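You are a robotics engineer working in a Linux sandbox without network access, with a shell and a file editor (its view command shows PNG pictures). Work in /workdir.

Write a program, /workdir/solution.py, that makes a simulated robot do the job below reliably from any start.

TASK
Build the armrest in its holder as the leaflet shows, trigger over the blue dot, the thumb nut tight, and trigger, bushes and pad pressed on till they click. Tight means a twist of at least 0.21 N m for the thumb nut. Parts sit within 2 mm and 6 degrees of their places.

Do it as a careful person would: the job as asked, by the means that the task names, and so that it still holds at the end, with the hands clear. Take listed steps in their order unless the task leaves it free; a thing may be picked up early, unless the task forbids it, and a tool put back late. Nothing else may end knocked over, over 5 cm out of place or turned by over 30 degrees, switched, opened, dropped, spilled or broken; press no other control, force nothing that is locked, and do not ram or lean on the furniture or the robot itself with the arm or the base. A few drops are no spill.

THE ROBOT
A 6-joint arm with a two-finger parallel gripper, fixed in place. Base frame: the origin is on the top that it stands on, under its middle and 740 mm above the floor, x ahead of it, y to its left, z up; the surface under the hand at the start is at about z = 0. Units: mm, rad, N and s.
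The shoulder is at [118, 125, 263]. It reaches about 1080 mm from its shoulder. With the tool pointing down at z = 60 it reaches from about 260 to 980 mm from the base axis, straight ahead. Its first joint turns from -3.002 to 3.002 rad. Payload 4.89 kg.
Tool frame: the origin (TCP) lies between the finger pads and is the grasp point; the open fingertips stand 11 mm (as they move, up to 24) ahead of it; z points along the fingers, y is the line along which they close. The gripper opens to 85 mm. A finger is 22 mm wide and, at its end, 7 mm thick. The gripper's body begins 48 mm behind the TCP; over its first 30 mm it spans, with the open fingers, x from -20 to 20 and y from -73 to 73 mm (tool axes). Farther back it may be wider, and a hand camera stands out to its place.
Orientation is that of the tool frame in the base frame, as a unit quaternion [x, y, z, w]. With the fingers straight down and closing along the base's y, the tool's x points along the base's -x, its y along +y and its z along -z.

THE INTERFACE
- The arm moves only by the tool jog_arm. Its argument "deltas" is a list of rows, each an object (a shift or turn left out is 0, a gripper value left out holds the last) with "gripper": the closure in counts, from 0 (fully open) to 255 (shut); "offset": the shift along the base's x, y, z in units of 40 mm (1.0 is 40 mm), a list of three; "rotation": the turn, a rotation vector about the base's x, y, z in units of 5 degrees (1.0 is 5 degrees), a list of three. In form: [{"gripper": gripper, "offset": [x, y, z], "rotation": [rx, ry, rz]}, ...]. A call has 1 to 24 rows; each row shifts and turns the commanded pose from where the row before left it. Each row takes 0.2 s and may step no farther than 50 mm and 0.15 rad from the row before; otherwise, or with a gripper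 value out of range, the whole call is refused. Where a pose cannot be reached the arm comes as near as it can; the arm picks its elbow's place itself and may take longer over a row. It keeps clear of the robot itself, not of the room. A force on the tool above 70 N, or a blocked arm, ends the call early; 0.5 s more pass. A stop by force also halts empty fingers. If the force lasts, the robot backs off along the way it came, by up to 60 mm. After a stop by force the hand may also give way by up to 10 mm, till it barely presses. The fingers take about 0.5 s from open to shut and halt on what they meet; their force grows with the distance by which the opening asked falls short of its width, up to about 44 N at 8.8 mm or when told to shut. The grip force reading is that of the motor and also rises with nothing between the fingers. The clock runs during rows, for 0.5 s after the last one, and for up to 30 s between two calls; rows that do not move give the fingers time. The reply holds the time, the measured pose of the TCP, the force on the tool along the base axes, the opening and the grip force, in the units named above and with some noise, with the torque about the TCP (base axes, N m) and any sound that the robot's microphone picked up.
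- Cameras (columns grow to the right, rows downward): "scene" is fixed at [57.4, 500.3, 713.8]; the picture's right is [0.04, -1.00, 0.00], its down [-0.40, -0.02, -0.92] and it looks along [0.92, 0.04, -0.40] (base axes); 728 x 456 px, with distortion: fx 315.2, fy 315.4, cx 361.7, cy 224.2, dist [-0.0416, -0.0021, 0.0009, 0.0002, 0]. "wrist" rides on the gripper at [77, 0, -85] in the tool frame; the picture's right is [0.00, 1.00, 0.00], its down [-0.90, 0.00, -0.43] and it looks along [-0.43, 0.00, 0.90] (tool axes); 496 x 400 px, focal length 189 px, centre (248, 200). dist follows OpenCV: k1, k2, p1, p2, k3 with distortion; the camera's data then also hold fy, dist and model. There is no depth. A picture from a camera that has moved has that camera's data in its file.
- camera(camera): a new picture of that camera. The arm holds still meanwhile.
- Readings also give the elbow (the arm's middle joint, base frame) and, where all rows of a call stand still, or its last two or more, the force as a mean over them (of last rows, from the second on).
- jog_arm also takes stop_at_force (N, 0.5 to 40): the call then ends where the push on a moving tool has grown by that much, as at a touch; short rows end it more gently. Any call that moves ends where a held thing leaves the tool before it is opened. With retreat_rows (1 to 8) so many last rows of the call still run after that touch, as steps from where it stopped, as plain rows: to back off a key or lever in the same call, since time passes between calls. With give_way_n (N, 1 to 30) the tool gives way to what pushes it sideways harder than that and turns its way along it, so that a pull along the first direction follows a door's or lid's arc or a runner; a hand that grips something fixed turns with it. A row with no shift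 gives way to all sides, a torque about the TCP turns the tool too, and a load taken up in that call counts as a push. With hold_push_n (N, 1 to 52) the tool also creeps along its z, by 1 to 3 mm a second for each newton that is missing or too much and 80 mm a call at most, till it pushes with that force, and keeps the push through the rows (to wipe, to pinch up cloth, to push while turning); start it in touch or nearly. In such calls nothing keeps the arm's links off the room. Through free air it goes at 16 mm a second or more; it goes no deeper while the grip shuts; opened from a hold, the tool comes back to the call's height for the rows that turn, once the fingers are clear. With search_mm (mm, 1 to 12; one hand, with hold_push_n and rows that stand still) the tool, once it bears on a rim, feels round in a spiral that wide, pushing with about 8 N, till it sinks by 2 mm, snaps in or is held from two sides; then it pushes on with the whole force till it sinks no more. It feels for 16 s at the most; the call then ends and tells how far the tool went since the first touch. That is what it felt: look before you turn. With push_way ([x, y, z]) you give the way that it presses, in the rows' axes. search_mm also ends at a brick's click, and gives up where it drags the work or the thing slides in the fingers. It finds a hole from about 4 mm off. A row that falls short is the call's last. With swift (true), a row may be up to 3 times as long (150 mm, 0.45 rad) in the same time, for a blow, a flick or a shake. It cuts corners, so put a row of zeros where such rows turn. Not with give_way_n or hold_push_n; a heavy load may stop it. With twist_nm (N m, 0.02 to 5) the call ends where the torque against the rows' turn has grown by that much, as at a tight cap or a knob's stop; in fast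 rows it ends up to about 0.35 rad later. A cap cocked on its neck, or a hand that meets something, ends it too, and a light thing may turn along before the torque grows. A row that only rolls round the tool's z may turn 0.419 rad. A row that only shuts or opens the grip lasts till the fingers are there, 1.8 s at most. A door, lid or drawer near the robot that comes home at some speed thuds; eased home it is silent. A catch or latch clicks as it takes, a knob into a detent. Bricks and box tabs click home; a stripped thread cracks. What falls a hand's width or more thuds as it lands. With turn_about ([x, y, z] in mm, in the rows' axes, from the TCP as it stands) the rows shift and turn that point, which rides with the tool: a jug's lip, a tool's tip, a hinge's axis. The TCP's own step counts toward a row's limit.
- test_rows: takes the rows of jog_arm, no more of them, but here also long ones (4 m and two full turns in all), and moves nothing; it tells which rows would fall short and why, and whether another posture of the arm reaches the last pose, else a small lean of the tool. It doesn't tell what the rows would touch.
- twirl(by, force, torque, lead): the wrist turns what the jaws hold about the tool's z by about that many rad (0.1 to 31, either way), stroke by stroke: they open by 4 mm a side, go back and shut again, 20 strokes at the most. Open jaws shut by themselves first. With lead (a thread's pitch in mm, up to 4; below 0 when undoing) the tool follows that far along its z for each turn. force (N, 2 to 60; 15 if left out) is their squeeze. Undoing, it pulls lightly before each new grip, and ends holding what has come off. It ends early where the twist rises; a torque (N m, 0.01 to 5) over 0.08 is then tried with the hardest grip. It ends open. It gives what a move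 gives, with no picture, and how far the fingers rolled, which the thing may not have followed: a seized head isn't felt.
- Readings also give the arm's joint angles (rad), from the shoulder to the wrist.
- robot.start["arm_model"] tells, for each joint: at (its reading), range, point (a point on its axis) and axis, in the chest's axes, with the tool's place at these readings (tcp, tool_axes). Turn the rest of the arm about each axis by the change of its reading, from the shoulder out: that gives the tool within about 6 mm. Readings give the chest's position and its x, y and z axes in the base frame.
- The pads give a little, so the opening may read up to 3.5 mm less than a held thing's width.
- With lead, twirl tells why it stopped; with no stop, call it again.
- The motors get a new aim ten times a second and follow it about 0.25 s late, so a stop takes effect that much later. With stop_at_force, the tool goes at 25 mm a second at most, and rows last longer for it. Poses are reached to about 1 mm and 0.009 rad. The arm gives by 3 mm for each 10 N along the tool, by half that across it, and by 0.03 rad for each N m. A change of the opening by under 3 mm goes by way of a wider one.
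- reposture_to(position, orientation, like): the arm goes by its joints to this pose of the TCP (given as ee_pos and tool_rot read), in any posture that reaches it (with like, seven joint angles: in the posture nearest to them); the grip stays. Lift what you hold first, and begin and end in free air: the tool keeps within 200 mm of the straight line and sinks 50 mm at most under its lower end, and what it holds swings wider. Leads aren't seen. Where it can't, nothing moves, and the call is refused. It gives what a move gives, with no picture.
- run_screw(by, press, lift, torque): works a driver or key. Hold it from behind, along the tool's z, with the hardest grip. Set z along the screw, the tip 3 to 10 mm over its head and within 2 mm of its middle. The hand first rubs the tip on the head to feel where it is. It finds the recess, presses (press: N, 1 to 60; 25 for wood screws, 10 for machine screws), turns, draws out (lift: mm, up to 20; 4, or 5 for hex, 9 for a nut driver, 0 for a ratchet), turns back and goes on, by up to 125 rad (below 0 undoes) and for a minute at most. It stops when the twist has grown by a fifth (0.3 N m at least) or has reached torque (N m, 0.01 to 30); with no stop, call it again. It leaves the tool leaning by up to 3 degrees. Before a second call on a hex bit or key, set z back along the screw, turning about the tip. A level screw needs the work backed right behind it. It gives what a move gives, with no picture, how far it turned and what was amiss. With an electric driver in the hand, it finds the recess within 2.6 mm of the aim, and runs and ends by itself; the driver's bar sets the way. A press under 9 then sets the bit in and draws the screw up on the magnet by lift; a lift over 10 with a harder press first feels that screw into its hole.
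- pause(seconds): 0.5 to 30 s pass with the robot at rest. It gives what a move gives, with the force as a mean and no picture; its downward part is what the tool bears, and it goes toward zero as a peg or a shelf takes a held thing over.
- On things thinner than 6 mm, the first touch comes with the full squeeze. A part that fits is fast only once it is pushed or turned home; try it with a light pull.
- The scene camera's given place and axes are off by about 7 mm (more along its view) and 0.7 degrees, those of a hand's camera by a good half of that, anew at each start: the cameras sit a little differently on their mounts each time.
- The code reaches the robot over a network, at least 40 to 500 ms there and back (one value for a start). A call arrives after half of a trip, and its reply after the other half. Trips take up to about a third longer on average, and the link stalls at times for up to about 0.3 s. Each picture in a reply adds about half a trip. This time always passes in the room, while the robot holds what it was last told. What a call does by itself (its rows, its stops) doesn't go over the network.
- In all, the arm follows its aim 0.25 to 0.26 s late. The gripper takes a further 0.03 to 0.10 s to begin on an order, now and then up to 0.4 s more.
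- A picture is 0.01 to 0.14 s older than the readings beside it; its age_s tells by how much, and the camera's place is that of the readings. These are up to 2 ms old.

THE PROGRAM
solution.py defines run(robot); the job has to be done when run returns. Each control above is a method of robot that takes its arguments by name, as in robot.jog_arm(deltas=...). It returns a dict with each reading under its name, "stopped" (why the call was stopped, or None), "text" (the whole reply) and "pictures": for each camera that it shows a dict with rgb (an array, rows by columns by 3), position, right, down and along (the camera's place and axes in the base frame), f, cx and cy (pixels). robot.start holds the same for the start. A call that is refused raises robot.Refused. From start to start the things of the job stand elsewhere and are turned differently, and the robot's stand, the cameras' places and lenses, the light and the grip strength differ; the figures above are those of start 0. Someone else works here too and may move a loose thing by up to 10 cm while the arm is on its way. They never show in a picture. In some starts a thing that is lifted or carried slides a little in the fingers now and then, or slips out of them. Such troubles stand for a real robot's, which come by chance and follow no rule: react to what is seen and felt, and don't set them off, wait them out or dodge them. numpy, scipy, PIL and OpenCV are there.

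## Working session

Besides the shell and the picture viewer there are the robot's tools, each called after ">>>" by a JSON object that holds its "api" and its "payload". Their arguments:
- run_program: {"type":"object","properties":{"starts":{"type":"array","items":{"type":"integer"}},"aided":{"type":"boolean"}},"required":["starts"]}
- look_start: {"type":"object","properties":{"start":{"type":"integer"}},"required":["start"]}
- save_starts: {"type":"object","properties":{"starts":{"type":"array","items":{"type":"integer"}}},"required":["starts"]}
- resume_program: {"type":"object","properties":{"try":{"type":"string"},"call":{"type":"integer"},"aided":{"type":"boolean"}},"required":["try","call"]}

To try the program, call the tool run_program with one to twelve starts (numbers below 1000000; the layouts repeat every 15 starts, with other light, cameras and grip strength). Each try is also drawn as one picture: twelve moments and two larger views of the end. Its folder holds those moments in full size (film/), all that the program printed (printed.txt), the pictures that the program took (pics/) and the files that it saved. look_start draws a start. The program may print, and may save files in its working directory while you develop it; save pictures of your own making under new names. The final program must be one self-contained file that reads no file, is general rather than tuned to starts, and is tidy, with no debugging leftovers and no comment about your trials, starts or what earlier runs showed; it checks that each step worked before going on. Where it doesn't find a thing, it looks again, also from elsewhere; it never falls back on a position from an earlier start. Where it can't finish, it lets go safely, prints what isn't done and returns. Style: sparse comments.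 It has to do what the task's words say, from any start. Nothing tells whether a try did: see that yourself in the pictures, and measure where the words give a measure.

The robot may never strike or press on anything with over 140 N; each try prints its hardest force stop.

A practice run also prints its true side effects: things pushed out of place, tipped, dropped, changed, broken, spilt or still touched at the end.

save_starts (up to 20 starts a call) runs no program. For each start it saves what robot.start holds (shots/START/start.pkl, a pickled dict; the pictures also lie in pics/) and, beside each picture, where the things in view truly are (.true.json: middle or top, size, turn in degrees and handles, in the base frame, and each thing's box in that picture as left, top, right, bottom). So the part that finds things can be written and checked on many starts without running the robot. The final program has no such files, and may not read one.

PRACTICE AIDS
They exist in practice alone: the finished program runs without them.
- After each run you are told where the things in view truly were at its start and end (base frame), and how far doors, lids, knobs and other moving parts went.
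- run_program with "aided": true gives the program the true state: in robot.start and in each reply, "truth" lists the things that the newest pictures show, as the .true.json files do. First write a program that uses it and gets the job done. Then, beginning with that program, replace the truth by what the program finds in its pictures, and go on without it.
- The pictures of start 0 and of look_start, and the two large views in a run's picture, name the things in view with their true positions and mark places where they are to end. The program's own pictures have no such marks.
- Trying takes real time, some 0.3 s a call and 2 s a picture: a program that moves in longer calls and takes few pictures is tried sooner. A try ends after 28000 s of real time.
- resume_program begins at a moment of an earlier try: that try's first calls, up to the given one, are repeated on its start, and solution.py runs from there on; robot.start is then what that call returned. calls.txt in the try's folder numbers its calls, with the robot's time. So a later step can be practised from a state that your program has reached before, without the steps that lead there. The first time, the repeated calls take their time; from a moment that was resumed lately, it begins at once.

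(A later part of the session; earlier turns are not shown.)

```bash
cd /workdir; cat src/d_vision.py src/f_plan.py
```

```text
# ---------------------------------------------------------------- pictures and edge fitting

COLOURS = ["table", "wood", "brass", "orange", "blue", "black", "dark", "steel", "white"]


class Lens:
    """What has been learnt about the hand camera: its true place on the mount, and its colours."""

    def __init__(self):
        self.correction = np.eye(4)
        self.table_tint = None


def relative_tints(rgb, free, lens):
    """Greenness, warmth and brightness of each pixel on a log scale, less those of the green table."""
    red, green, blue = np.moveaxis(np.log(rgb + 4), -1, 0)
    tints = np.stack([green - (red + blue) / 2, red - blue, (red + green + blue) / 3], -1)
    some = tints[::2, ::2][free[::2, ::2]]
    some = some[(some[:, 0] > 0.075) & (np.abs(some[:, 1]) < 0.3) & (some[:, 2] > 4.2)]
    tint = lens.table_tint
    if tint is None:
        counts, greens, warms = np.histogram2d(some[:, 0], some[:, 1], (20, 30), [(0.07, 0.27), (-0.3, 0.3)])
        i, j = np.unravel_index(ndimage.gaussian_filter(counts, 1).argmax(), counts.shape)
        tint = np.array([greens[i] + 0.005, warms[j] + 0.01, 5.1])
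    alike = some[(np.abs(some[:, :2] - tint[:2]) < [0.03, 0.07]).all(1)]
    if len(alike) > 1500:
        tint = lens.table_tint = np.append(np.median(alike[:, :2], 0), np.percentile(alike[:, 2], 65))
    return (tints - tint).astype(np.float32)


def colours_of(tints):
    """Each pixel's index in COLOURS."""
    green, warm, bright = np.moveaxis(tints, -1, 0)
    yellow = green - 0.2 * warm
    tests = {"blue": (warm < -0.3) & (bright > -1.6), "black": bright < -1.6,
             "brass": (warm > 0.15) & (green > 0.02) & (yellow > -0.085), "orange": (warm > 0.6) & (yellow < -0.225),
             "wood": warm > 0.24, "dark": (bright < -0.75) & (green < -0.04), "table": green > -0.04,
             "white": (bright > 0.1) & (warm > 0.035), "steel": True}
    return np.select(list(tests.values()), [COLOURS.index(name) for name in tests]).astype(np.uint8)


def is_table(tints):
    green, warm, bright = np.moveaxis(tints, -1, 0)
    return (np.abs(green) < 0.04) & (np.abs(warm) < 0.11) & (bright > -0.7) & (bright < 0.45)


class View:
    def __init__(self, picture, lens, width):
        self.rgb, self.f, self.lens = picture["rgb"], picture["f"], lens
        self.centre = np.array([picture["cx"], picture["cy"]]) - 0.5
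        self.size = np.array(self.rgb.shape[1::-1])
        axes = np.column_stack([picture["right"], picture["down"], picture["along"]])
        self.stated = pose(picture["position"], Rotation.from_matrix(axes).as_matrix())
        self.distortion = picture.get("dist")
        self.smooth = cv2.GaussianBlur(self.rgb.astype(np.float32), (0, 0), 0.6)
        self.hand = np.zeros(self.rgb.shape[:2], np.uint8)
        if width is not None:
            self.cover_hand(width)
        tints = relative_tints(self.smooth, self.hand == 0, lens)
        self.colours, self.green = colours_of(tints), is_table(tints)
        self.dim, self.warm = tints[..., 2] < -0.6, tints[..., 1] > 0.4

    @property
    def camera(self):
        return self.stated @ self.lens.correction

    @property
    def eye(self):
        return self.camera[:3, 3]

    @property
    def tool(self):
        return self.stated @ inverse(CAMERA_MOUNT)

    def cover_hand(self, width):
        for corners in hand_outlines(width):
            pixels = np.clip(self.project(apply(self.tool, corners)), -2000, 2000)
            cv2.fillConvexPoly(self.hand, cv2.convexHull(np.round(pixels).astype(np.int32)), 1)
        calibrated = self.lens.correction[:3, 3].any()
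        self.hand = cv2.dilate(self.hand, np.ones((5, 5) if calibrated else (21, 21), np.uint8))

    def project(self, points):
        local = apply(inverse(self.camera), points)
        flat = np.where(local[..., 2:] > 5, local[..., :2] / np.maximum(local[..., 2:], 5), 50.0)
        if self.distortion is not None:
            r2 = np.minimum(np.sum(flat * flat, -1, keepdims=True), 3)
            flat = flat * (1 + self.distortion[0] * r2 + self.distortion[1] * r2 * r2)
        return self.centre + self.f * flat

    def shows(self, pixels, margin=3):
        inside = ((pixels > margin) & (pixels < self.size - 1 - margin)).all(-1)
        at = np.where(inside[..., None], pixels + 0.5, 0).astype(int)
        return inside & (self.hand[at[..., 1], at[..., 0]] == 0)


def sample(image, pixels):
    grid = pixels.reshape(-1, pixels.shape[-2], 2).astype(np.float32)
    values = cv2.remap(image, grid, None, cv2.INTER_LINEAR, borderMode=cv2.BORDER_REPLICATE)
    return values.reshape(pixels.shape[:-1] + image.shape[2:])


def in_front(thing, view, others):
    """Those of the other things that may hide some of this one."""
    eye, ray = view.eye, thing.middle - view.eye
    found = []
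    for other in others:
        t = np.clip((other.middle - eye) @ ray / (ray @ ray), 0, 1)
        if other is not thing and norm(eye + t * ray - other.middle) < other.shape.radius + thing.shape.radius:
            found.append(other)
    return found


def edge_points(thing, view, others):
    """The thing's edge points that the picture should show, by index and by place."""
    eye = view.eye
    index = thing.shape.visible_edges(apply(inverse(thing.pose), eye))
    points = apply(thing.pose, thing.shape.points[index])
    seen = view.shows(view.project(points))
    for other in in_front(thing, view, others) if seen.any() else []:
        seen[seen] = ~other.hides(points[seen], eye)
    return index[seen], points[seen]


def find_edges(thing, view, points, index, reach):
    """Looks across each model edge for an edge in the picture: its place, normal and strength."""
    pixels = view.project(points)
    along = unit(view.project(points + 0.5 * thing.shape.tangents[index] @ thing.pose[:3, :3].T) - pixels)
    across = along[:, ::-1] * [1, -1]
    steps = np.arange(-reach - 1, reach + 1.01, 0.5)
    line = pixels[:, None] + steps[:, None] * across[:, None]
    profile = sum(sample(view.smooth, line + k * along[:, None]) for k in (-1, 0, 1)) / 3
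    slope = norm(profile[:, 2:] - profile[:, :-2]) / np.sqrt(profile.mean((1, 2)) + 10)[:, None]
    before, middle, after, steps = slope[:, :-2], slope[:, 1:-1], slope[:, 2:], steps[2:-2]
    merit = np.minimum(middle, 2.5) * np.exp(-0.5 * (steps / (0.6 * reach)) ** 2)
    merit *= (middle >= after) & (middle > before)
    best = np.arange(len(pixels)), merit.argmax(1)
    a, b, c = before[best], middle[best], after[best]
    offset = steps[best[1]] + np.clip(0.25 * (a - c) / np.minimum(a - 2 * b + c, -1e-6), -0.25, 0.25)
    return pixels + offset[:, None] * across, across, np.clip(b / 1.3 - 0.2, 0, 1) * (merit[best] > 0)


class Match:
    """Edges of one thing as found in one picture."""

    def __init__(self, thing, view, others, reach):
        self.thing, self.view = thing, view
        self.index, points = edge_points(thing, view, others)
        self.count = len(points)
        if self.count:
            self.pixels, self.normals, self.strength = find_edges(thing, view, points, self.index, reach)
            self.share = thing.shape.weights[self.index]

    def misfit(self):
        """Pixel errors, and their slopes by a move of the thing and by one of the camera."""
        points, camera = apply(self.thing.pose, self.thing.shape.points[self.index]), self.view.camera
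        local = apply(inverse(camera), points)
        errors = np.sum((self.pixels - self.view.project(points)) * self.normals, 1)
        depth = np.maximum(local[:, 2:], 5)
        pull = np.column_stack([self.normals, -np.sum(self.normals * local[:, :2] / depth, 1)]) * self.view.f / depth
        world = pull @ camera[:3, :3].T
        return (errors, np.hstack([world, np.cross(points - self.thing.middle, world)]),
                -np.hstack([pull, np.cross(local, pull)]))


def stiffness(shifts, turns, axes=np.eye(3)):
    """How firmly a fit keeps to its first guess, from spreads in mm and degrees about these axes."""
    K = np.zeros((6, 6))
    K[:3, :3] = axes @ np.diag(1 / np.square(shifts)) @ axes.T
    K[3:, 3:] = axes @ np.diag(1 / np.square(np.array(turns) * DEG)) @ axes.T
    return K


FREE = stiffness([10, 10, 10], [15, 15, 15])
UNTILTED = stiffness([10, 10, 10], [0.01, 0.01, 15])
LEVEL = stiffness([10, 10, 0.01], [0.01, 0.01, 15])
FLOORS = np.array([0, HOLDER_PLATE_TOP, BOARD_TOP, PEG_TOP])


def fit(things, views, reaches, prior=FREE, others=(), lens=None):
    """Moves the things till their edges lie on those of the pictures; given a lens, the camera too."""
    first = [(thing.middle, thing.pose[:3, :3]) for thing in things]
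    size = 6 * len(things) + 6
    for reach in reaches:
        matches = [[Match(thing, view, others, reach) for view in views] for thing in things]
        for _ in range(2):
            H, g = np.zeros((size, size)), np.zeros(size)
            H[-6:, -6:] = stiffness([2, 2, 2], [0.3, 0.3, 0.3]) * (1 if lens else 1e12)
            for i, thing in enumerate(things):
                own = np.r_[6 * i:6 * i + 6]
                both = np.r_[own, size - 6:size]
                H[np.ix_(own, own)] += prior
                g[own] -= prior @ np.r_[thing.middle - first[i][0], turn_of(thing.pose[:3, :3] @ first[i][1].T)]
                for match in (m for m in matches[i] if m.count):
                    errors, by_thing, by_camera = match.misfit()
                    J = np.hstack([by_thing, by_camera])
                    weights = match.strength * match.share / (1 + (errors / (0.25 * reach)) ** 2)
                    H[np.ix_(both, both)] += J.T @ (J * weights[:, None])
                    g[both] += J.T @ (errors * weights)
            step = np.linalg.solve(H, g).reshape(-1, 6)
            for thing, change in zip(things, step):
                thing.pose = shifted(turned(thing.pose, change[3:], thing.middle), change[:3])
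            if lens:
                lens.correction = lens.correction @ pose(step[-1, :3], turn(step[-1, 3:]))


def edge_tally(thing, views, others):
    """How many of the thing's edge points the pictures bear out, and how many they should show."""
    found = total = 0.0
    for match in (Match(thing, view, others, 2.5) for view in views):
        if match.count:
            found += np.sum(match.share * match.strength * np.exp(-0.5 * (match.misfit()[0] / 0.7) ** 2))
            total += match.share.sum()
    return found, total


def edge_support(thing, views, others):
    found, total = edge_tally(thing, views, others)
    return found / (total + 8)


def likeliest(thing, poses, views, others):
    """Gives the thing that one of the poses which accounts for the most edges."""
    surplus = []
    for thing.pose in poses:
        found, total = edge_tally(thing, views, others)
        surplus.append(found - 0.3 * total)
    thing.pose = poses[np.argmax(surplus)]


def laid_flat(kind, T):
    """The nearest pose in which a thing could lie on a level floor, and the height of that floor."""
    twin, rest = max(itertools.product(kind.twins, kind.rests),
                     key=lambda pair: round((T @ pair[0])[2, :3] @ pair[1][2, :3], 6))
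    T = T @ twin
    if kind.symmetry == 0 and abs(rest[2, 2]) < 0.99:
        T = T @ pose(R=turn(Z * (np.arctan2(T[2, 1], T[2, 0]) - np.arctan2(rest[2, 1], rest[2, 0]))))
    T = turned(T, turn_of(turn_between(T[:3, :3] @ rest[2, :3], Z)), apply(T, kind.shape.middle))
    return T, T[2, 3] - rest[2, 3]


def fit_lying(thing, views, reaches, others, doubt=0.04):
    """Fits a loose thing and returns the support. It is taken to lie flat unless a tilt fits clearly better."""
    first, kind = thing.pose, thing.kind
    fit([thing], views, reaches, FREE, others)
    found = [(edge_support(thing, views, others) - doubt, thing.pose)]
    for T in (thing.pose, first):
        thing.pose = laid_flat(kind, T)[0]
        fit([thing], views, reaches[-3:], UNTILTED, others)
        gaps = FLOORS - laid_flat(kind, thing.pose)[1]
        if np.abs(gaps).min() < 3:
            thing.pose = shifted(thing.pose, Z * gaps[np.abs(gaps).argmin()])
            fit([thing], views, reaches[-1:], LEVEL, others)
        found.append((edge_support(thing, views, others), thing.pose))
        if found[-1][0] > max(0.5, found[0][0]):
            break
    support, thing.pose = max(found, key=lambda entry: entry[0])
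    return support


# ---------------------------------------------------------------- planning paths and views

def spread(poses, points):
    """The points as they stand at each of the poses."""
    return points @ np.swapaxes(poses[..., :3, :3], -1, -2) + poses[..., None, :3, 3]


def skin(shape, spacing=7.0):
    """Points all over a shape."""
    points = [shape.points[::max(1, len(shape.points) // 120)]]
    for solid in shape.solids:
        low, high = solid.corners.min(0), solid.corners.max(0)
        grid = np.array(list(itertools.product(*[np.linspace(a + 0.01, b - 0.01, 2 + int((b - a) / spacing))
                                                 for a, b in zip(low, high)])))
        points.append(grid[(solid.distance(grid) <= 0) & (solid.distance(grid) > -spacing / 2)])
    return np.vstack(points)


SKINS = {kind: skin(kind.shape) for kind in PARTS}
SLIDE, HOVER = 12.0, 25.0


def backed(tools, distance):
    return tools @ pose(-Z * distance)


def line_distance(points, a, b):
    t = np.clip(np.sum((points - a) * (b - a), -1) / np.sum((b - a) ** 2, -1), 0, 1)
    return norm(points - a - t[..., None] * (b - a))


def clear_of_itself(tools, q, width):
    """Whether the hand and the forearm keep as far from the robot's own body as it demands."""
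    elbow, end, corner, _ = np.moveaxis(arm_chain(q)[1], -2, 0)[:, :, None]
    centres, radii, _ = hand_balls(width)
    some = (radii > 10) | (np.arange(len(radii)) % 7 == 0)
    hand, radii, on_camera = spread(tools, centres[some]), radii[some], centres[some, 0] > 50
    arm, thickness = (balls[..., 3:15, :] if balls.ndim > 1 else balls[3:15] for balls in arm_balls(q))
    foot, (plate, pole) = SHOULDER * [1, 1, 0.4], STAND.shape.solids
    spare = [line_distance(arm, foot, SHOULDER) - thickness - 113,
             line_distance(hand, foot, SHOULDER) - radii - 98,
             line_distance(hand, SHOULDER + corner - end, elbow + corner - end) - radii - np.where(on_camera, 88, 98),
             (line_distance(hand, elbow, end) - radii - 92)[:, on_camera],
             plate.distance(hand) - radii - 12, plate.distance(arm) - thickness - 27,
             pole.distance(arm) - thickness - 20]
    return np.hstack(spare).min(1) > 0


class Room:
    """Everything that the robot knows to be around it."""

    def __init__(self):
        self.stand = Thing(STAND, np.eye(4))
        self.things = []
        self.walls = np.zeros((0, 4))
        self.table = None
        self.unknown_below = 0.0

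    def all(self, kind):
        return [thing for thing in self.things if thing.kind is kind]

    def one(self, kind):
        return next(iter(self.all(kind)), None)

    def loose(self, kinds=PARTS):
        return [thing for thing in self.things if thing.kind in kinds and not thing.built_in]

    def changed(self, without=(), adding=()):
        room = copy.copy(self)
        room.things = [thing for thing in self.things if thing not in without] + list(adding)
        return room

    def gaps(self, points, radii, ignore=(), within=25.0):
        """For balls in the base frame, each one's gap to the table, the walls and the things."""
        flat, radii = points.reshape(-1, 3), np.broadcast_to(radii, points.shape[:-1]).ravel()
        reach = within + radii.max()
        distance = np.minimum(flat[:, 2] - self.unknown_below, reach)
        for wall in self.walls:
            distance = np.minimum(distance, flat @ wall[:3] + wall[3])
        low, high = flat.min(0) - reach, flat.max(0) + reach
        for thing in self.things + [self.stand]:
            corners = thing.corners
            if thing not in ignore and (corners.max(0) > low).all() and (corners.min(0) < high).all():
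                margin = 8.0 if thing.kind in BYSTANDERS else 0.0
                distance = np.minimum(distance, thing.distance(flat, reach + margin) - margin)
        return np.minimum(distance - radii, within).reshape(points.shape[:-1])

    def hand_gap(self, tools, width, ignore=(), within=25.0, excused=False):
        """The least gap of the hand and arm at each tool pose; far below zero if out of range and not excused."""
        q = joints_for(tools)
        result = np.full(len(tools), -100.0)
        ok = allowed(q)
        ok[ok] = clear_of_itself(tools[ok], q[ok], width)
        ok |= excused & np.isfinite(q).all(1)
        if ok.any():
            centres, radii, _ = hand_balls(width)
            big = radii > 10
            result[ok] = np.minimum.reduce([
                self.gaps(spread(tools[ok], centres[~big]), radii[~big], ignore, within).min(1),
                self.gaps(spread(tools[ok], centres[big]), radii[big], ignore, within + 3).min(1) - 3,
                self.gaps(*arm_balls(q[ok]), ignore, within + 5).min(1) - 5])
        return result

    def gap(self, tools, width, load=None, within=25.0, excused=False):
        """The same with a held part, given as (thing, its pose in the tool frame), which may slide down."""
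        if load is None:
            return self.hand_gap(tools, width, (), within, excused)
        thing, held = load
        points = spread(tools @ held, SKINS[thing.kind])
        part = self.gaps(np.hstack([points, points - SLIDE * Z]), 0.0, [thing], within).min(1)
        return np.minimum(part, self.hand_gap(tools, width, [thing], within, excused))


def joint_line(a, b):
    """Tool poses on the straight line between two sets of joint angles, a row apart."""
    tools = arm_chain(a + np.linspace(0, 1, 12)[:, None] * (b - a))[0]
    swing = max(norm(turn_of(q[:3, :3] @ p[:3, :3].T)) for p, q in zip(tools, tools[1:]))
    count = int(np.ceil(11 * max(norm(np.diff(tools[:, :3, 3], axis=0)).max() / 44, swing / 0.135, 0.01)))
    return arm_chain(a + np.linspace(0, 1, 3 * count + 1)[1:, None] * (b - a))[0]


def raised(tool, height):
    """Joint angles that put the tool at this height, drawn in toward the base as far as needed."""
    inward = -unit((tool[:3, 3] - SHOULDER) * [1, 1, 0])
    for back in (0, 15, 40, 80, 140, -30, -80):
        q = joints_for(shifted(tool, Z * max(0, height - tool[2, 3]) + inward * back))
        if allowed(q):
            return q
    return None


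def side_steps(room, tool, width, load):
    """If something overhangs the hand at this pose, the best places beside it from which it can rise."""
    above = np.array([shifted(tool, Z * z) for z in range(0, 170, 12)])
    above = above[allowed(joints_for(above))]
    if len(above) < 3 or room.gap(above[2:], width, load).min() > 7:
        return []
    found = []
    for around, length in itertools.product(range(0, 360, 45), (25, 60, 110)):
        step = turn(Z * around * DEG) @ X * length
        way = np.array([shifted(tool, t * step) for t in (0.25, 0.5, 0.75)] + list(shifted(above, step)))
        found.append((room.gap(way, width, load, 14.0).min() - length / 40, shifted(tool, step)))
    return [place for _, place in sorted(found, key=lambda entry: -entry[0])[:2]]


def routes_between(start, goal, outs, backs):
    """Lists of joint angles to pass through, the simplest first. Outs and backs are poses near the ends."""
    yield []
    high = max(start[2, 3], goal[2, 3])
    for out, back in itertools.product(outs, backs):
        before, after = [joints_for(out)] * (out is not start), [joints_for(back)] * (back is not goal)
        for height in [high, high + 30, high + 70, max(high + 110, 250), 330, 420]:
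            first, last = raised(out, height), raised(back, height)
            ways = [[first], [last], [first, last]]
            if first is not None and last is not None:
                ways += [[first, np.r_[first[:5], last[5]], last], [first, np.r_[last[:5], first[5]], last]]
            for way in ways:
                if all(q is not None and allowed(q) for q in before + way + after):
                    yield before + way + after
    middle = (joints_for(start) + joints_for(goal)) / 2
    for height, veer in itertools.product((high + 60, 330), (0, -0.4, 0.4)):
        way = [raised(outs[0], height), np.array([middle[0] + veer, 0.1, 1.9, 2, np.pi / 2, middle[5]]),
               raised(backs[0], height)]
        if all(q is not None for q in way):
            yield [joints_for(outs[0])] * (outs[0] is not start) + way + [joints_for(backs[0])] * (backs[0] is not goal)


def plan_path(room, start, goal, width, load=None):
    """Tool poses that lead from start to goal clear of everything, or None."""
    a, b = joints_for(start), joints_for(goal)
    ends = room.gap(np.array([start, goal]), width, load, 14.0, True) - 1.5
    if not allowed(b) or ends.min() < -100:
        return None
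    outs, backs = (side_steps(room, end, width, load) + [end, backed(end, 90)] for end in (start, goal))
    for margin in (14.0, 6.0, 2.0):
        for route in routes_between(start, goal, outs, backs):
            stops = [a] + route + [b]
            legs = [joint_line(p, q) for p, q in zip(stops, stops[1:]) if p is a or norm(p - q) > 1e-4]
            tools = np.concatenate(legs)
            away = norm(tools[:, None, :3, 3] - [start[:3, 3], goal[:3, 3]])
            need, near = (ends + margin / 70 * away).min(1).clip(None, margin), away.min(1) < [20, 60][not allowed(a)]
            if all((room.gap(tools[k::3], width, load, 16.0, near[k::3]) >= need[k::3]).all() for k in (1, 0, 2)):
                return [tool for leg in legs for tool in [*leg[2::3], leg[-1]]][:-1]
    return None


def camera_at(eye, target, upward, lift=0.0):
    """The tool pose that aims the camera at a point, which then shows above the picture's middle."""
    along = unit(target - eye)
    right = unit(np.cross(along, upward))
    axes = turn(-right * lift) @ np.column_stack([right, np.cross(along, right), along])
    return pose(eye, axes) @ inverse(CAMERA_MOUNT)


def plan_views(room, tool, target, distance, count, width=WIDE, taken=()):
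    """Tool poses for pictures of a point from well-spread directions, in the order to take them."""
    tools, rays, costs = [], [], []
    for height, around, extra in itertools.product((80, 62, 48, 35), range(0, 360, 30), (0, 45, 110, 200)):
        out = turn(Z * around * DEG) @ X
        ray = np.cos(height * DEG) * out + np.sin(height * DEG) * Z
        for roll in (0, 70, -70):
            tools.append(camera_at(target + ray * (distance + extra), target, turn(Z * roll * DEG) @ out, 8 * DEG))
            rays.append(ray)
            costs.append(extra / 60 + abs(height - 62) / 50 + abs(roll) / 300)
    tools, rays, costs = np.array(tools), np.array(rays), np.array(costs)
    ok = np.flatnonzero(allowed(joints_for(tools)))
    ok = ok[room.hand_gap(tools[ok], width, within=14.0) > 12] if len(ok) else ok
    tools, rays, costs = tools[ok], rays[ok], costs[ok]
    sight = target + rays[:, None] * np.arange(20, 150, 8.0)[:, None]
    for thing in room.things if len(ok) else []:
        if thing.distance(target[None])[0] > 6:
            costs += 2.0 * (thing.distance(sight.reshape(-1, 3), 10.0).reshape(len(rays), -1).min(1) < 6)
    chosen, taken, q, joints = [], list(taken), joints_for(tool), joints_for(tools)
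    for _ in range(count if len(ok) else 0):
        apart = np.min([angle_between(rays, ray) for ray in taken] + [np.full(len(rays), 50 * DEG)], 0)
        best = np.argmin(costs + 0.25 * np.abs(joints - q).max(1) - apart / (12 * DEG))
        chosen.append(tools[best])
        taken.append(rays[best])
        q = joints[best]
    return chosen


def plan_survey(room, tool, points, height, farthest, count, width, inset=-50.0):
    """Tool poses for up to so many pictures that between them show each point from several sides."""
    lattice = room.table.grid(110.0)
    tools = []
    for place, pitch, roll in itertools.product(lattice, (-20, 10, 40), range(-150, 151, 60)):
        heading = turn(Z * np.arctan2(place[1], place[0] - SHOULDER[0]))
        R = heading @ turn(-Y * pitch * DEG) @ turn(Z * roll * DEG) @ DOWN
        tools.append(pose(place + Z * height - R @ CAMERA_MOUNT[:3, 3], R))
    tools = np.array(tools)
    tools = tools[allowed(joints_for(tools))]
    tools = tools[(room.table.inset(backed(tools, HAND_LENGTH)[:, :3, 3]) > inset)
                  & (room.table.inset(tools[:, :3, 3]) > inset)]
    tools = tools[room.hand_gap(tools, width, within=16.0) > 15]
    cameras, joints = tools @ CAMERA_MOUNT, joints_for(tools)
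    rays = points - cameras[:, None, :3, 3]
    x, y, z = np.moveaxis(rays @ cameras[:, :3, :3], -1, 0)
    worth = (np.abs(x) < 1.2 * z) * (y > -0.95 * z) * (y < 0.3 * z) * np.clip(3 - 3 * norm(rays) / farthest, 0, 1)
    rays, need, chosen, q = unit(rays), np.ones(len(points)), [], joints_for(tool)
    for _ in range(count if len(tools) else 0):
        gain = worth @ need
        best = np.argmax(gain / (1 + 0.1 * np.abs(joints - q).max(1)))
        if gain[best] < 0.012 * len(points):
            break
        chosen.append(best)
        need, q = need * (1 - 0.7 * worth[best]), joints[best]
        alike = np.clip(1 - np.arccos(np.clip(np.sum(rays * rays[best], -1), -1, 1)) / (30 * DEG), 0, 1)
        worth = worth * (1 - alike * worth[best])
    ordered, q = [], joints_for(tool)
    while chosen:
        nearest = min(chosen, key=lambda k: np.abs((joints[k] - q) * [3, 3, 3, 1, 1, 1]).max())
        chosen.remove(nearest)
        ordered.append(tools[nearest])
        q = joints[nearest]
    return ordered
```

```bash
cd /workdir; cat src/g_grips.py; cat dev/harness.py dev/run1.py
```

```text
# ---------------------------------------------------------------- planning grips

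class Grip:
    """A way to hold a part. The fingers lean from straight down about their closing line, reach past the
    point by depth and may stand aside of it. An exact grip is good enough to build the part in."""

    def __init__(self, kind, point, closing, width, lean, depth, aside, cost, exact):
        approach = turn(closing * lean * DEG) @ (np.cross(closing, X) if closing[2] else -Z)
        axes = np.column_stack([np.cross(closing, approach), closing, approach])
        self.pose = pose(point + approach * (depth - fingertip(width)) + aside * axes[:, 0], axes)
        self.kind, self.point, self.width, self.cost, self.exact = kind, np.array(point), width, cost, exact

    def clears(self, width, distances):
        centres, radii, _ = hand_balls(width)
        points = spread(np.array([backed(self.pose, distance) for distance in distances]), centres)
        return (self.kind.shape.distance(points.reshape(-1, 3)).reshape(points.shape[:2]) - radii).min() > 0.3

    def openings(self):
        """The openings with which the hand gets round the part itself, each with a cost."""
        options = [(min(WIDE, self.width + spare), cost) for spare, cost in [(18, 0), (11, 0.5), (6, 2)]]
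        fits = self.clears(self.width + 2, [0])
        return [(width, cost) for width, cost in options if fits and self.clears(width, [0, 10, 22, 35])]

    def likeness(self, other):
        """A cost for being like a grip that has failed."""
        return (self.width == other.width) * (0.5 + (self.point == other.point).all()) + (self is other)

    def squared(self, held):
        """The part's pose in the tool frame once the fingers have centred it."""
        point = apply(held, self.point)
        return shifted(turned(held, turn_of(turn_between(held[:3, :3] @ self.pose[:3, 1], Y)), point), -Y * point[1])


def grips_for(kind):
    """Points, depths and side steps come as {value: cost}."""

    def family(closing, width, points, depths, asides=None, limit=105, exact=-1, cost=0.0, least=0):
        leans = [lean for lean in range(-limit, limit + 1, 15) if abs(lean) >= least and lean > -180]
        options = itertools.product(points.items(), depths.items(), (asides or {0: 0}).items(), leans,
                                    (1, -1) if kind.symmetry == 1 else (1,))
        return [Grip(kind, [x, 0, z], side * closing, width, lean, depth, aside, cost + c1 + c2 + c3,
                     abs(lean) <= exact and abs(x) < 30 and not (aside and kind is NUT))
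                for ((x, z), c1), (depth, c2), (aside, c3), lean, side in options]

    def along(xs, z, step):
        return {(x, z): abs(x) / step for x in xs}

    edge = {0: 0, -5.5: 1, 5.5: 1}
    if kind is COLUMN:
        return [grip for closing, width, cost in [(Y, 21, 0), (X, 46, 0.2)] for grip in
                family(closing, width, {(0, 105): 0}, {15: 0, 6: 1.5}, None, 90, 60, cost)
                + family(closing, width, {(0, 85): 1, (0, 60): 1}, {6: 0, 2: 1}, None, 90, 60, cost)]
    if kind is SLEEVE:
        grips = family(Y, 44, along([-28, 0, 25, 50], 80, 40), {10: 0, 3: 1.5}, None, 180, 45)
        for closing, width in [(Y, 35), (X, 59)]:
            grips += family(closing, width, {(0, 25): 1, (0, 45): 0}, {8: 0, 0: 1}, None, 180, cost=3)
        for a in range(0, 180, 15):
            grips += family(turn(Z * a * DEG) @ Y, 8, {(0, 102): 0}, {6: 0}, None, 90, cost=4)
        return grips
    if kind is TRIGGER:
        return (family(Y, 24, {(0, 39): 0}, {3.5: 0, 1: 1.5}, edge, 180, 15)
                + family(X, 18, {(0, 39): 0}, {3.5: 0, 1: 1.5}, edge, 180, 15, 0.3)
                + family(Y, 16, {(0, 18): 0}, {3: 0, 0: 1}, edge, 180, cost=2)
                + family(X, 12, {(0, 18): 0}, {3: 0, 0: 1}, edge, 180, cost=2))
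    if kind is PLUNGER:
        corner = {-7.5: 1.5, 7.5: 1.5}
        return (family(Y, 12, {(0, 8): 0}, {3.5: 0, 1.5: 1.5}, {0: 0, -4: 0.7, 4: 0.7, **corner}, 105, 105)
                + family(Y, 12, {(0, 4): 0}, {3.5: 0, 1: 1.5}, {0: 0, **corner}, 180, least=120)
                + family(Y, 12, {(0, 10.5): 1.5}, {3.5: 0}, corner, 30, least=30))
    if kind is RING:
        return family(Y, 36, {(0, 2): 0}, {9: 0, 3.5: 1, 1.2: 2.5, -1: 4}, edge, 45, 30)
    if kind is WASHER:
        return family(Y, 24, {(0, 1.25): 0}, {7: 0, 3: 1, 0.7: 2.5, -1.5: 4}, edge, 45, 30)
    if kind is NUT:
        return family(Y, 28, {(0, 6): 0}, {3.5: 0, 1: 1, -1.5: 2.5}, edge, 180, 0)
    if kind is BUSH:
        return family(Y, 30, {(0, 8): 0}, {4: 0, 1: 1, -2: 2.5}, edge, 180, 15)
    if kind is PLATE:
        points = along([0, -15, 15, -35, 35, -55, 55], 3.5, 40)
        grips = family(Y, 44, points, {2.5: 0, -0.5: 1.5, -3.5: 3}, None, 180, 30)
        for skew, width, depth in [(0, 44, 6), (-29, 42, 7), (29, 42, 7)]:
            closing = turn(X * skew * DEG) @ Y
            grips += family(closing, width, points, {depth: 0}, None, 180, cost=skew ** 2 / 900, least=105)
        return grips + family(Z, 7, along([0, -20, 20], 3.5, 40), {-4: 0, -10: 1}, None, 180, cost=2)
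    points = along([0, -25, 25, -50, 50, -75, 75], 14, 40)
    return (family(Y, 56, points, {9: 0, 3: 1, -3: 2.5}, None, 180, 15)
            + family(Z, 29, along([0, -40, 40], 14.5, 40), {0: 0, -10: 1}, None, 180, cost=2))


GRIPS = {kind: grips_for(kind) for kind in PARTS}
WEIGHTS = {COLUMN: 2.1, SLEEVE: 1.7, PLATE: 3.0, PAD: 1.5}
HEADINGS = range(0, 360, 20)


def discomfort(tools):
    """A cost for tool poses that lean or are near the ends of the arm's range; infinite beyond them."""
    q, lean = joints_for(tools), np.arccos(np.clip(-tools[..., 2, 2], -1, 1)) / (30 * DEG)
    cost = 3 * np.maximum(0, 0.45 - q[..., 2]) + np.maximum(0, np.abs(q[..., 5]) - 2.2) + 0.15 * np.abs(q[..., 5])
    return np.where(allowed(q), cost + lean + 0.3 * lean ** 2, np.inf)


def over_table(grips, poses):
    """For each pose of a part and each grip: whether the hand stays above the table."""
    ups, which = np.unique(np.round(poses[:, 2], 3), axis=0, return_inverse=True)
    lowest = []
    for grip, spare in itertools.product(grips, (0, 6)):
        centres, radii, _ = hand_balls(grip.width + spare)
        lowest.append((ups[:, :3] @ apply(grip.pose, centres).T - radii - 3 * (radii > 10)).min(1) + ups[:, 3])
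    return np.minimum(lowest[::2], lowest[1::2]).T[which.ravel()] > 0.3


def reach_costs(kind, grips, poses, rise=25.0):
    """For each pose of a part and each grip: the discomfort, and a cost for the weight's leverage."""
    costs, (i, k) = np.full((len(poses), len(grips)), np.inf), np.nonzero(over_table(grips, poses))
    tools = poses[i] @ np.array([grip.pose for grip in grips])[k]
    levers = (poses[i, :3, :3] @ (kind.shape.middle - np.array([grip.point for grip in grips]))[k, :, None])[..., 0]
    costs[i, k] = (np.maximum.reduce([discomfort(t) for t in (tools, shifted(tools, rise * Z), backed(tools, 35))])
                   + WEIGHTS.get(kind, 0.2) * np.abs(np.sum(np.cross(levers, Z) * tools[:, :3, 1], -1)) / 40)
    return costs


def topples(grip, poses):
    """Whether a flat part that is let go in these poses tips over toward the hand."""
    return (poses[..., 2, 2] > 0.2) & (poses[..., 2, 2] < 0.95) & (grip.kind in SLABS and grip.pose[2, 2] > 0.1)


def crowding_costs(room, thing, grip, poses, costs, rise):
    """Adds a cost for what stands round the hand at each pose of the part; gives the opening to use too."""
    tools, total, opening = poses @ grip.pose, np.full(len(poses), np.inf), np.zeros(len(poses))
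    live = np.flatnonzero(np.isfinite(costs))
    for lift in (0, rise / 3, rise):
        if len(live):
            live = live[room.hand_gap(shifted(tools[live], lift * Z), grip.width, [thing], 2.0) > 0.3]
    for share in (0.6, 1.3):
        some = live[topples(grip, poses[live])]
        if len(some):
            gaps = room.hand_gap(backed(tools[some], share * thing.shape.radius), WIDE, [thing], 6.0)
            live = np.setdiff1d(live, some[gaps < 5])
    for width, extra in grip.openings if len(live) else []:
        some = live[total[live] > costs[live] + extra + 0.5]
        for back in (0, 10, 22, 35):
            if len(some):
                some = some[room.hand_gap(backed(tools[some], back), width, [thing], 2.0) > 0.3]
        if len(some):
            cost = costs[some] + extra + 0.7 * (5 - room.hand_gap(shifted(tools[some], 5 * Z), width, [thing], 5.0))
            cost += 0.2 * (8 - room.hand_gap(shifted(tools[some], 45 * Z), width, [thing], 8.0).clip(0))
            better = cost < total[some]
            total[some[better]], opening[some[better]] = cost[better], width
    return total, opening


Plan = collections.namedtuple("Plan", "cost grip start opening goal release")


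def plan_move(room, thing, grips, goals, extra=0.0, rise=25.0):
    """The best way to take a part and bring it down at one of the goals, each with an extra cost; or None."""
    kind, T, goals = thing.kind, thing.pose, np.array(goals)
    if kind.symmetry == 0:
        T = T @ pose(R=turn(Z * np.arctan2(T[2, 1], T[2, 0])))
    starts = T @ kind.twins
    taking = reach_costs(kind, grips, starts)
    taking += [grip.cost + sum(map(grip.likeness, thing.grips_tried)) for grip in grips]
    giving = reach_costs(kind, grips, goals, rise) + np.reshape(extra, (-1, 1))
    bounds, best = taking.min(0) + giving.min(0), None
    for k in np.argsort(bounds):
        if not bounds[k] < (best.cost - 0.5 if best else np.inf):
            break
        take, openings = crowding_costs(room, thing, grips[k], starts, taking[:, k], 25.0)
        if take.min() + giving[:, k].min() < (best.cost if best else np.inf):
            give, releases = crowding_costs(room, thing, grips[k], goals, giving[:, k], rise)
            rolls = [np.nan_to_num(joints_for(poses @ grips[k].pose)[:, 5]) for poses in (starts, goals)]
            total = take[:, None] + give + 0.1 * np.abs(rolls[0][:, None] - rolls[1])
            i, j = np.unravel_index(total.argmin(), total.shape)
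            if total[i, j] < (best.cost if best else np.inf):
                best = Plan(total[i, j], grips[k], starts[i], openings[i], goals[j], releases[j])
    return best


def free_spots(room, thing, count=2):
    """Places on the table that are easy to reach and have room for a part and the hand round it."""
    spots = room.table.grid(30.0)
    clear = np.min([other.distance(spots + Z * z, 250.0) - 50 * (other.kind in (HOLDER, LEAFLET))
                    for other in room.things + [room.stand] if other is not thing for z in (8, 80)], 0)
    radius = thing.shape.radius
    cost = (((norm(spots) - 620) / 120) ** 2 + norm(spots - thing.middle) / 400 + np.maximum(0, radius + 15 - clear)
            + np.maximum(0, 120 + 0.3 * radius - clear) / 8 + np.maximum(0, radius + 70 - room.table.inset(spots)) / 8)
    found = []
    for _ in range(count):
        found.append(spots[cost.argmin()])
        cost[norm(spots - found[-1]) < 150] = np.inf
    return found


def stances_of(kind):
    """The ways in which a part can lie, with each of its like sides down."""
    twins = kind.twins[::1 if kind.symmetry else 6]
    return list({tuple(np.round(T[2, :3], 2)): T for rest in kind.rests for T in rest @ twins}.values())


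def resting_goals(room, thing, rests):
    """Poses in the open, with a cost for a drop and for a heading that is far from the holder's."""
    goals = np.array([shifted(pose(R=turn(Z * yaw * DEG)) @ rest, spot + Z * lift) for lift in (0.5, 3.0)
                      for spot in free_spots(room, thing) for rest in rests for yaw in HEADINGS])
    askew = 1 - np.cos(thing.kind.symmetry * angle_between(goals[:, :3, 0], room.one(HOLDER).pose[:3, 0]))
    return goals, np.repeat([0.0, 1.5], len(goals) // 2) + 0.4 * askew


def halfway_goals(room, thing):
    """Poses on the way to upright, each with the cost of the moves that must follow. A flat part
    may also be stood on an edge, from which it tips onto its underside."""
    kind, grips = thing.kind, GRIPS[thing.kind]
    twins, stances = kind.twins[::1 if kind.symmetry else 6], stances_of(kind)
    for tilt in [Y * 25, Y * 40, Y * 55, Y * 70, X * 30, X * 45] if kind in SLABS else []:
        tipped = pose(R=turn(tilt * DEG))
        stances += list(shifted(tipped, -Z * apply(tipped, kind.shape.corners)[:, 2].min()) @ twins)
    goals, extra = resting_goals(room, thing, stances)
    lying = shifted(goals[:len(goals) // 2], -0.5 * Z)
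    up = np.abs(lying[:, 2, 2]) if kind.reversible else lying[:, 2, 2]
    onward = np.where(up > (0.2 if kind in SLABS else 0.99), np.arccos(up.clip(-1, 1)) / (15 * DEG), 50.0)
    giving = reach_costs(kind, grips, goals) + extra[:, None] + [g.cost if g.openings else np.inf for g in grips]
    takings = [reach_costs(kind, grips, lying @ twin) for twin in twins]
    for _ in range(2):
        finishing = 4 + (giving + np.tile(onward, 2)[:, None]).min(0)
        for k, (twin, taking) in itertools.product(np.argsort(finishing), zip(twins, takings)):
            costs = taking[:, k] + finishing[k]
            costs[costs > onward - 1] = np.inf
            onward = np.minimum(onward, crowding_costs(room, thing, grips[k], lying @ twin, costs, 25.0)[0])
    by_heading = onward.reshape(-1, len(HEADINGS))
    onward = ndimage.convolve1d(by_heading, [0.1, 0.8, 0.1], mode="wrap").clip(by_heading).ravel()
    return goals, extra + np.tile(onward, 2) + np.random.default_rng().random(len(goals))


def tipped_over(thing):
    """The pose in which a flat part ends that stands on an edge."""
    corners = thing.corners
    return turned(thing.pose, turn_of(turn_between(thing.up, Z)), corners[corners[:, 2].argmin()])


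def plan_aside(room, thing):
    """A way to put a part down in the open: upright if that can be done, or else on the way there."""
    grips = GRIPS[thing.kind]
    return (plan_move(room, thing, grips, *resting_goals(room, thing, thing.kind.rests[:1]))
            or plan_move(room, thing, grips, *halfway_goals(room, thing)))


def plan_drag(room, thing):
    """Two tool poses between which the shut fingers hook a far part's top edge and draw it nearer; or None."""
    outward, points = (thing.middle - SHOULDER) * [1, 1, 0], apply(thing.pose, thing.shape.points)
    if norm(outward) < 900:
        return None
    found = []
    for share, veer in itertools.product((-0.75, -0.5, 0, 0.5, 0.75), range(-45, 46, 15)):
        spot = apply(thing.pose, thing.shape.middle + share * thing.shape.high[0] * X)
        out = turn(Z * veer * DEG) @ unit(outward)
        side, near = np.cross(Z, out), points[norm(points - spot) < 70]
        front = points[np.abs((points - spot) @ side) < 12]
        stroke = 0
        while stroke < 120 and room.gaps(near - out * (stroke + 30) + 14 * Z, 0.0, [thing]).min() > 0:
            stroke += 30
        for lean, roll, bite in itertools.product((25, 35, 45, 55), range(0, 360, 90), (9, 5)) if stroke else []:
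            R = turn(-side * lean * DEG) @ np.column_stack([-out, side, -Z])
            edge = front[np.argmin(front @ R[:, 0])]
            place = edge - side * ((edge - spot) @ side) - R[:, 0] * (7.5 if roll % 180 else 11)
            tool = pose(place + R[:, 2] * (bite - fingertip(0)), R @ turn(Z * roll * DEG))
            cost = discomfort(tool) + abs(veer) / 40 - stroke / 30 - 2 * abs(share) - bite / 4
            found.append((cost, tool, -out * stroke))
    for cost, tool, stroke in sorted(found, key=lambda entry: entry[0])[:150]:
        way = np.array([shifted(tool, t * stroke) for t in np.linspace(0, 1, 8)] + [shifted(tool, 20 * Z)])
        if np.isfinite(cost) and room.hand_gap(way, 0.0, [thing]).min() > 2 and room.hand_gap(way[-1:], 0.0)[0] > 2:
            return shifted(way[0], -4 * Z), way[-2]
    return None


def elbow_room(room, thing, shift):
    """A score for the room round and over a part, were it shifted so."""
    points, end = apply(thing.pose, SKINS[thing.kind]) + shift, thing.middle + shift
    beside = room.gaps(points[:, None] + at_height(circle(14, count=8), 3), 0.0, [thing]).min(0) > -1
    gaps = [other.distance(np.array([end, end + 100 * Z]), 100.0).min() for other in room.things
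            if other is not thing and other.kind not in BOARDS]
    return 10 * beside.mean() + min(gaps + [100]) / 15 - max(0, norm(end[:2]) - 850) / 20


def sweeps(room, thing):
    """Ways to push a part toward more room, as (cost, where the fingertips start, stroke)."""
    points = apply(thing.pose, SKINS[thing.kind])
    low, high, spots = points[:, 2].min(), points[:, 2].max(), points - thing.middle
    foot, longest = min(20, high - low), thing.pose[:3, np.argmax(thing.shape.high - thing.shape.low)]
    levels = {low + 0.25 * foot: 0.25, low + 0.6 * foot: 0.6, max(low + 1, high - 4.5): 1.5}
    least = np.clip(room.gaps(points + 3 * Z, 0.0, [thing]).min() - 1, -3.5, -1)
    for heading in range(0, 360, 30):
        (way, side, _), free = turn(Z * (np.arctan2(longest[1], longest[0]) + heading * DEG)).T, [0]
        while (free[-1] < 45 + 2 * thing.shape.radius and room.table.inset(thing.middle + way * free[-1]) > 100
               and room.gaps(points + way * (free[-1] + 15) + 3 * Z, 0.0, [thing]).min() > least):
            free.append(free[-1] + 15)
        worth, length = max((elbow_room(room, thing, way * d) + min(d, 45) / 15 - d / 100, d) for d in free)
        for share, (level, cost) in itertools.product((0, -0.7, 0.7), levels.items()) if length else []:
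            aside = share * (spots @ side).max()
            front = spots[(np.abs(spots @ side - aside) < 8) & (points[:, 2] > level + 1)]
            if len(front) and (share == 0 or abs(aside) > 20):
                tip = thing.middle * [1, 1, 0] + side * aside + way * ((front @ way).min() - 14) + Z * level
                yield cost + abs(share) - worth, tip, way * (length + 6)


def plan_sweep(room, thing):
    """Two tool poses between which the shut fingers push a hemmed-in part toward more room; or None."""
    leans = [np.zeros(3)] + [turn(Z * a * DEG) @ X * lean * DEG for a in range(0, 360, 45) for lean in (25, 50)]
    found, rng = [], np.random.default_rng()
    for cost, tip, stroke in sweeps(room, thing):
        axes = [turn(lean) @ turn(Z * (np.arctan2(stroke[1], stroke[0]) + roll * DEG)) @ DOWN
                for lean, roll in itertools.product(leans, range(0, 360, 90))]
        starts = np.array([pose(tip + Z * norm(R[2, :2] * [11, 7.5]) - R[:, 2] * fingertip(0), R) for R in axes])
        costs = cost + discomfort(starts) + rng.random()
        found += [(costs[k], starts[k], stroke) for k in np.flatnonzero(room.hand_gap(starts, 0.0, (), 3.0) > 1.2)]
    for _, start, stroke in sorted(found, key=lambda entry: entry[0])[:600]:
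        way = np.array([shifted(start, t * stroke) for t in np.linspace(0, 1, 2 + int(norm(stroke) / 10))])
        above = np.array([shifted(start, z * Z) for z in (10, 20)])
        if room.hand_gap(way, 0.0, [thing], 3.0).min() > 1.2 and room.hand_gap(above, 0.0, (), 3.0).min() > 1.2:
            return way[0], way[-1]
    return None


# ======== dev harness
import pickle as _pk, time as _tm, os as _os, re as _re, traceback as _tb, io as _io
_KINDS={k.name:k for k in PARTS+[HOLDER,PARTS_BOARD,SLEEVE_BOARD,LEAFLET,TIN,CARTON,STAND]}
_LOG=[None]
def log(*a):
    if _LOG[0] is None: _LOG[0]=open('log.txt','a')
    with np.printoptions(precision=2,suppress=True,linewidth=200): print(*a,file=_LOG[0],flush=True)
_CAP=2700
class TimeUp(BaseException): pass
class Logged:
    def __init__(s,robot,n=0):
        s._r=robot; s.start=robot.start; s.Refused=robot.Refused; s.n=n; s.truth=robot.start.get('truth')
    def __getattr__(s,name):
        f=getattr(s._r,name)
        def call(**k):
            o=f(**k); s.n+=1
            if (o.get('clock') or 0)>_CAP: raise TimeUp()
            if o.get('truth'): s.truth=o['truth']
            if name=='camera': log(f'#{s.n} camera',k['camera']); return o
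            d=k.get('deltas'); a={x:(np.round(v,2).tolist() if not isinstance(v,str) else v) for x,v in k.items() if x!='deltas'}
            ds='' if d is None else f"{len(d)}r d={np.round(40*np.sum([r.get('offset',[0,0,0]) for r in d],0),1).tolist()} g{d[-1].get('gripper')}"
            extra=' | '.join(l for l in o['text'].split('\n') if l.strip() and l!=o.get('stopped') and not _re.match(r'\s*(clock|joints allow|stopped in|ee_pos|tool_rot|ft_force|torque|width|grasp_force|joint angles|elbow|chest|truth)',l))
            log(f"#{s.n} {name if name!='jog_arm' else ''} {ds} {a or ''} -> t{o.get('clock')} p{o.get('ee_pos')} F{o.get('ft_force')} w{o.get('width')} gf{o.get('grasp_force')} {'STOP '+str(o['stopped'])[:70] if o.get('stopped') else ''} | {extra[:400]}")
            return o
        return call
class _P(_pk.Pickler):
    def persistent_id(s,o):
        if isinstance(o,Kind): return 'K'+o.name
        if isinstance(o,Shape):
            for k in _KINDS.values():
                if k.shape is o: return 'S'+k.name
        if isinstance(o,Logged): return 'R'
    def reducer_override(s,o):
        if type(o).__name__ in globals() and type(o) is globals()[type(o).__name__] and hasattr(o,'__dict__') and not isinstance(o,type) and type(o).__module__==Thing.__module__:
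            return (dict,([('__cls__',type(o).__name__)],),None,None,iter(o.__dict__.items()))
        return NotImplemented
def _revive(o,memo):
    if id(o) in memo: return memo[id(o)]
    if isinstance(o,dict) and '__cls__' in o:
        r=object.__new__(globals()[o['__cls__']]); memo[id(o)]=r
        for k,v in o.items():
            if k!='__cls__': setattr(r,k,_revive(v,memo))
        if isinstance(r,Thing): r.grips_tried=[]
        return r
    if isinstance(o,list):
        r=[]; memo[id(o)]=r; r+=[_revive(v,memo) for v in o]; return r
    if isinstance(o,tuple): return tuple(_revive(v,memo) for v in o)
    if isinstance(o,dict): return {k:_revive(v,memo) for k,v in o.items()}
    return o
def dump(o,name):
    with open(name,'wb') as f: _P(f).dump(o)
def undump(name,robot=None):
    class U(_pk.Unpickler):
        def persistent_load(s,i): return robot if i=='R' else _KINDS[i[1:]] if i[0]=='K' else _KINDS[i[1:]].shape
    raw=U(open(name,'rb')).load()
    return _revive(raw,{})
def checkpoint(w,tag):
    n=w.arm.robot.n; r=w.arm.reply; w.arm.reply={k:v for k,v in r.items() if k!='pictures'}
    dump(w,f'ck_{n}.pkl'); log(f'==== checkpoint {tag} after call {n}  cpu {_tm.process_time():.0f}')
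def restore(path,robot):
    n=int(_re.search(r'ck_(\d+)',path).group(1)); L=Logged(robot,n); w=undump(path,L)
    if 'ee_pos' in robot.start: w.arm.note(robot.start)
    return w
def pp(T):
    return f"{np.round(T[:3,3],2).tolist()} up{np.round(np.degrees(T[:2,2]),1).tolist()}{'+' if T[2,2]>0 else '-'} yaw{np.degrees(np.arctan2(T[1,0],T[0,0])):.1f}"
def overlay(things,views,name,others=(),scale=3,half=70):
    ims=[]
    for v in views:
        c=v.project(things[0].middle); r=int(max(half/2,things[0].shape.radius*v.f/norm(v.eye-things[0].middle)*1.2+8)); sc=400/(2*r)
        M=np.array([[sc,0,200-sc*c[0]],[0,sc,200-sc*c[1]]]); im=cv2.warpAffine(v.rgb,M,(400,400),flags=cv2.INTER_CUBIC)
        for t in things:
            _,P=edge_points(t,v,others)
            for p in (v.project(P) if len(P) else []): cv2.circle(im,tuple(np.round((p*sc+M[:,2])*8).astype(int)),6,(255,0,0) if t is things[0] else (255,255,0),-1,cv2.LINE_AA,3)
        ims.append(im)
    cv2.imwrite(name+'.png',np.hstack(ims)[...,::-1])

_RESUME=None
def _desc(a):
    if isinstance(a,Thing): return f'<{a.kind.name} {pp(a.pose)}>'
    if isinstance(a,Kind): return a.name
    if isinstance(a,Seat): return f'seat({a.kind.name},{a.x})'
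    if isinstance(a,Plan):
        g=a.grip; s=a.start@g.pose; e=a.goal@g.pose
        ln=lambda T: round(np.degrees(np.arccos(np.clip(-T[2,2],-1,1))))
        return f'Plan(c{a.cost:.1f} w{g.width} pt{g.point.tolist()} tcp{np.round(g.pose[:3,3],1).tolist()} lean{ln(s)}/{ln(e)} open{a.opening}/{a.release} goal{pp(a.goal)})'
    if isinstance(a,np.ndarray): return pp(a) if a.shape==(4,4) else str(np.round(a,1).tolist()) if a.size<7 else f'arr{a.shape}'
    if isinstance(a,(list,tuple)): return f'[{len(a)}]' if len(a)>3 or any(isinstance(x,View) for x in a) else '['+','.join(_desc(x) for x in a)+']'
    if isinstance(a,(float,np.floating)): return f'{a:.2f}'
    if isinstance(a,(int,bool,str,np.bool_)) or a is None: return str(a)
    return type(a).__name__
_DEPTH=[0]
def _trace(owner,name,after=None,quiet=False):
    f=getattr(owner,name) if not isinstance(owner,dict) else owner[name]
    def g(*a,**k):
        args=a[1:] if not isinstance(owner,dict) else a
        if not quiet: log('  '*_DEPTH[0]+f'> {name}',' '.join(_desc(x) for x in args))
        _DEPTH[0]+=1; t0=_tm.process_time()
        try: r=f(*a,**k)
        except Setback as e:
            _DEPTH[0]-=1; log('  '*_DEPTH[0]+f'! {name} SETBACK {e}'); raise
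        except Exception as e:
            _DEPTH[0]-=1
            if not getattr(e,'seen',0): e.seen=1; log('!! BUG',_tb.format_exc()); print('BUG',name,repr(e)[:100])
            raise
        _DEPTH[0]-=1
        x=after(r,*a) if after else ''
        log('  '*_DEPTH[0]+f'< {name}',_desc(r),x or '',f'cpu{_tm.process_time()-t0:.0f}')
        return r
    if isinstance(owner,dict): owner[name]=g
    else: setattr(owner,name,g)
def _n(w): return '%03d'%w.arm.robot.n
def _a_recog(r,w,t,*a):
    views=_LAST[0]
    overlay([t],views,f'o{_n(w)}_recog',w.room.things); return _desc(t)+f' support {edge_support(t,views,w.room.things):.2f}'
def _a_load(r,w):
    t,h=w.load; overlay([t],[r],f'o{_n(w)}_load',w.room.things); return f'held {pp(h)} nominal {pp(inverse(w.plan.grip.pose))} support {edge_support(t,[r],w.room.things):.2f}'
def _a_sits(r,w,t,seat,*a):
    overlay([t],_LAST[0],f'o{_n(w)}_sits',w.room.things); return _desc(t)+' off'+str(np.round(t.middle-apply(w.place_of(seat),t.shape.middle),1).tolist())+f' support {edge_support(t,_LAST[0],w.room.things):.2f}'
_LAST=[None]
def _a_around(r,*a): _LAST[0]=r
def _a_survey(r,w):
    log('walls',w.room.walls,'lens',w.lens.correction[:3,3])
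    for t in w.room.things: log('   ',_desc(t))
def _a_step(r,w,seat):
    print(f'{seat.kind.name}@{w.arm.reply["clock"]:.0f}',end=' ')
for _nm in 'draw_in push study take put_down set_aside clear_way seek insert feel_in press_home tighten try_step recover clear_site let_go lose undone comes_free turn_back'.split():
    if hasattr(Job,_nm): _trace(Job,_nm)
_trace(Job,'recognise',_a_recog,True); _trace(Finder,'search',None,True); _trace(Job,'check_load',_a_load,True); _trace(Job,'sits',_a_sits); _trace(Job,'survey',_a_survey)
_trace(Job,'look_around',_a_around,True); _trace(Job,'plan_build',None,True); _trace(Job,'height',None,True)
_trace(Job,'follow',lambda r,w,b,*a:_desc(b),True); _trace(Job,'find_dot',lambda r,w,*a:f'{w.dot_seen} '+_desc(w.room.one(HOLDER)),True)
_trace(globals(),'plan_aside',None,True)
_do=Job.do_step
def _do_step(w,seat):
    w.arm.rest(1); p,w.plan=w.plan,None; todo=w.to_do; w.to_do=[LEAFLET_STEPS.index(s) for s in todo]; la=w.lost_at; w.lost_at={}
    gs,w.goes=w.goes,None; dn=w.done; w.done=[(t,LEAFLET_STEPS.index(s)) for t,s in dn]
    checkpoint(w,seat.kind.name); w.to_do=todo; w.plan=p; w.lost_at=la; w.goes=gs; w.done=dn
    _do(w,seat); _a_step(None,w,seat)
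Job.do_step=_do_step
_run=run
def run(robot):
    try:
        if _RESUME and robot.start.get("clock",1)>0:
            w=restore(_RESUME,robot); w.to_do=[LEAFLET_STEPS[i] for i in w.to_do]; w.goes=collections.Counter(); w.disturbed=w.touched=False; w.gripped=None
            w.done=[(t,LEAFLET_STEPS[i]) for t,i in getattr(w,'done',[])]
            Job.survey=lambda s:None; fd=Job.find_dot; Job.find_dot=lambda s,v: v and fd(s,v)
            Job.__new__=staticmethod(lambda c,*a:w); Job.__init__=lambda s,r:None
            _run(w.robot)
        else: _run(Logged(robot))
    except TimeUp: print('TIME UP')
    except Exception:
        log(_tb.format_exc()); print(_tb.format_exc()[-600:])
    print('cpu',round(_tm.process_time()))
```

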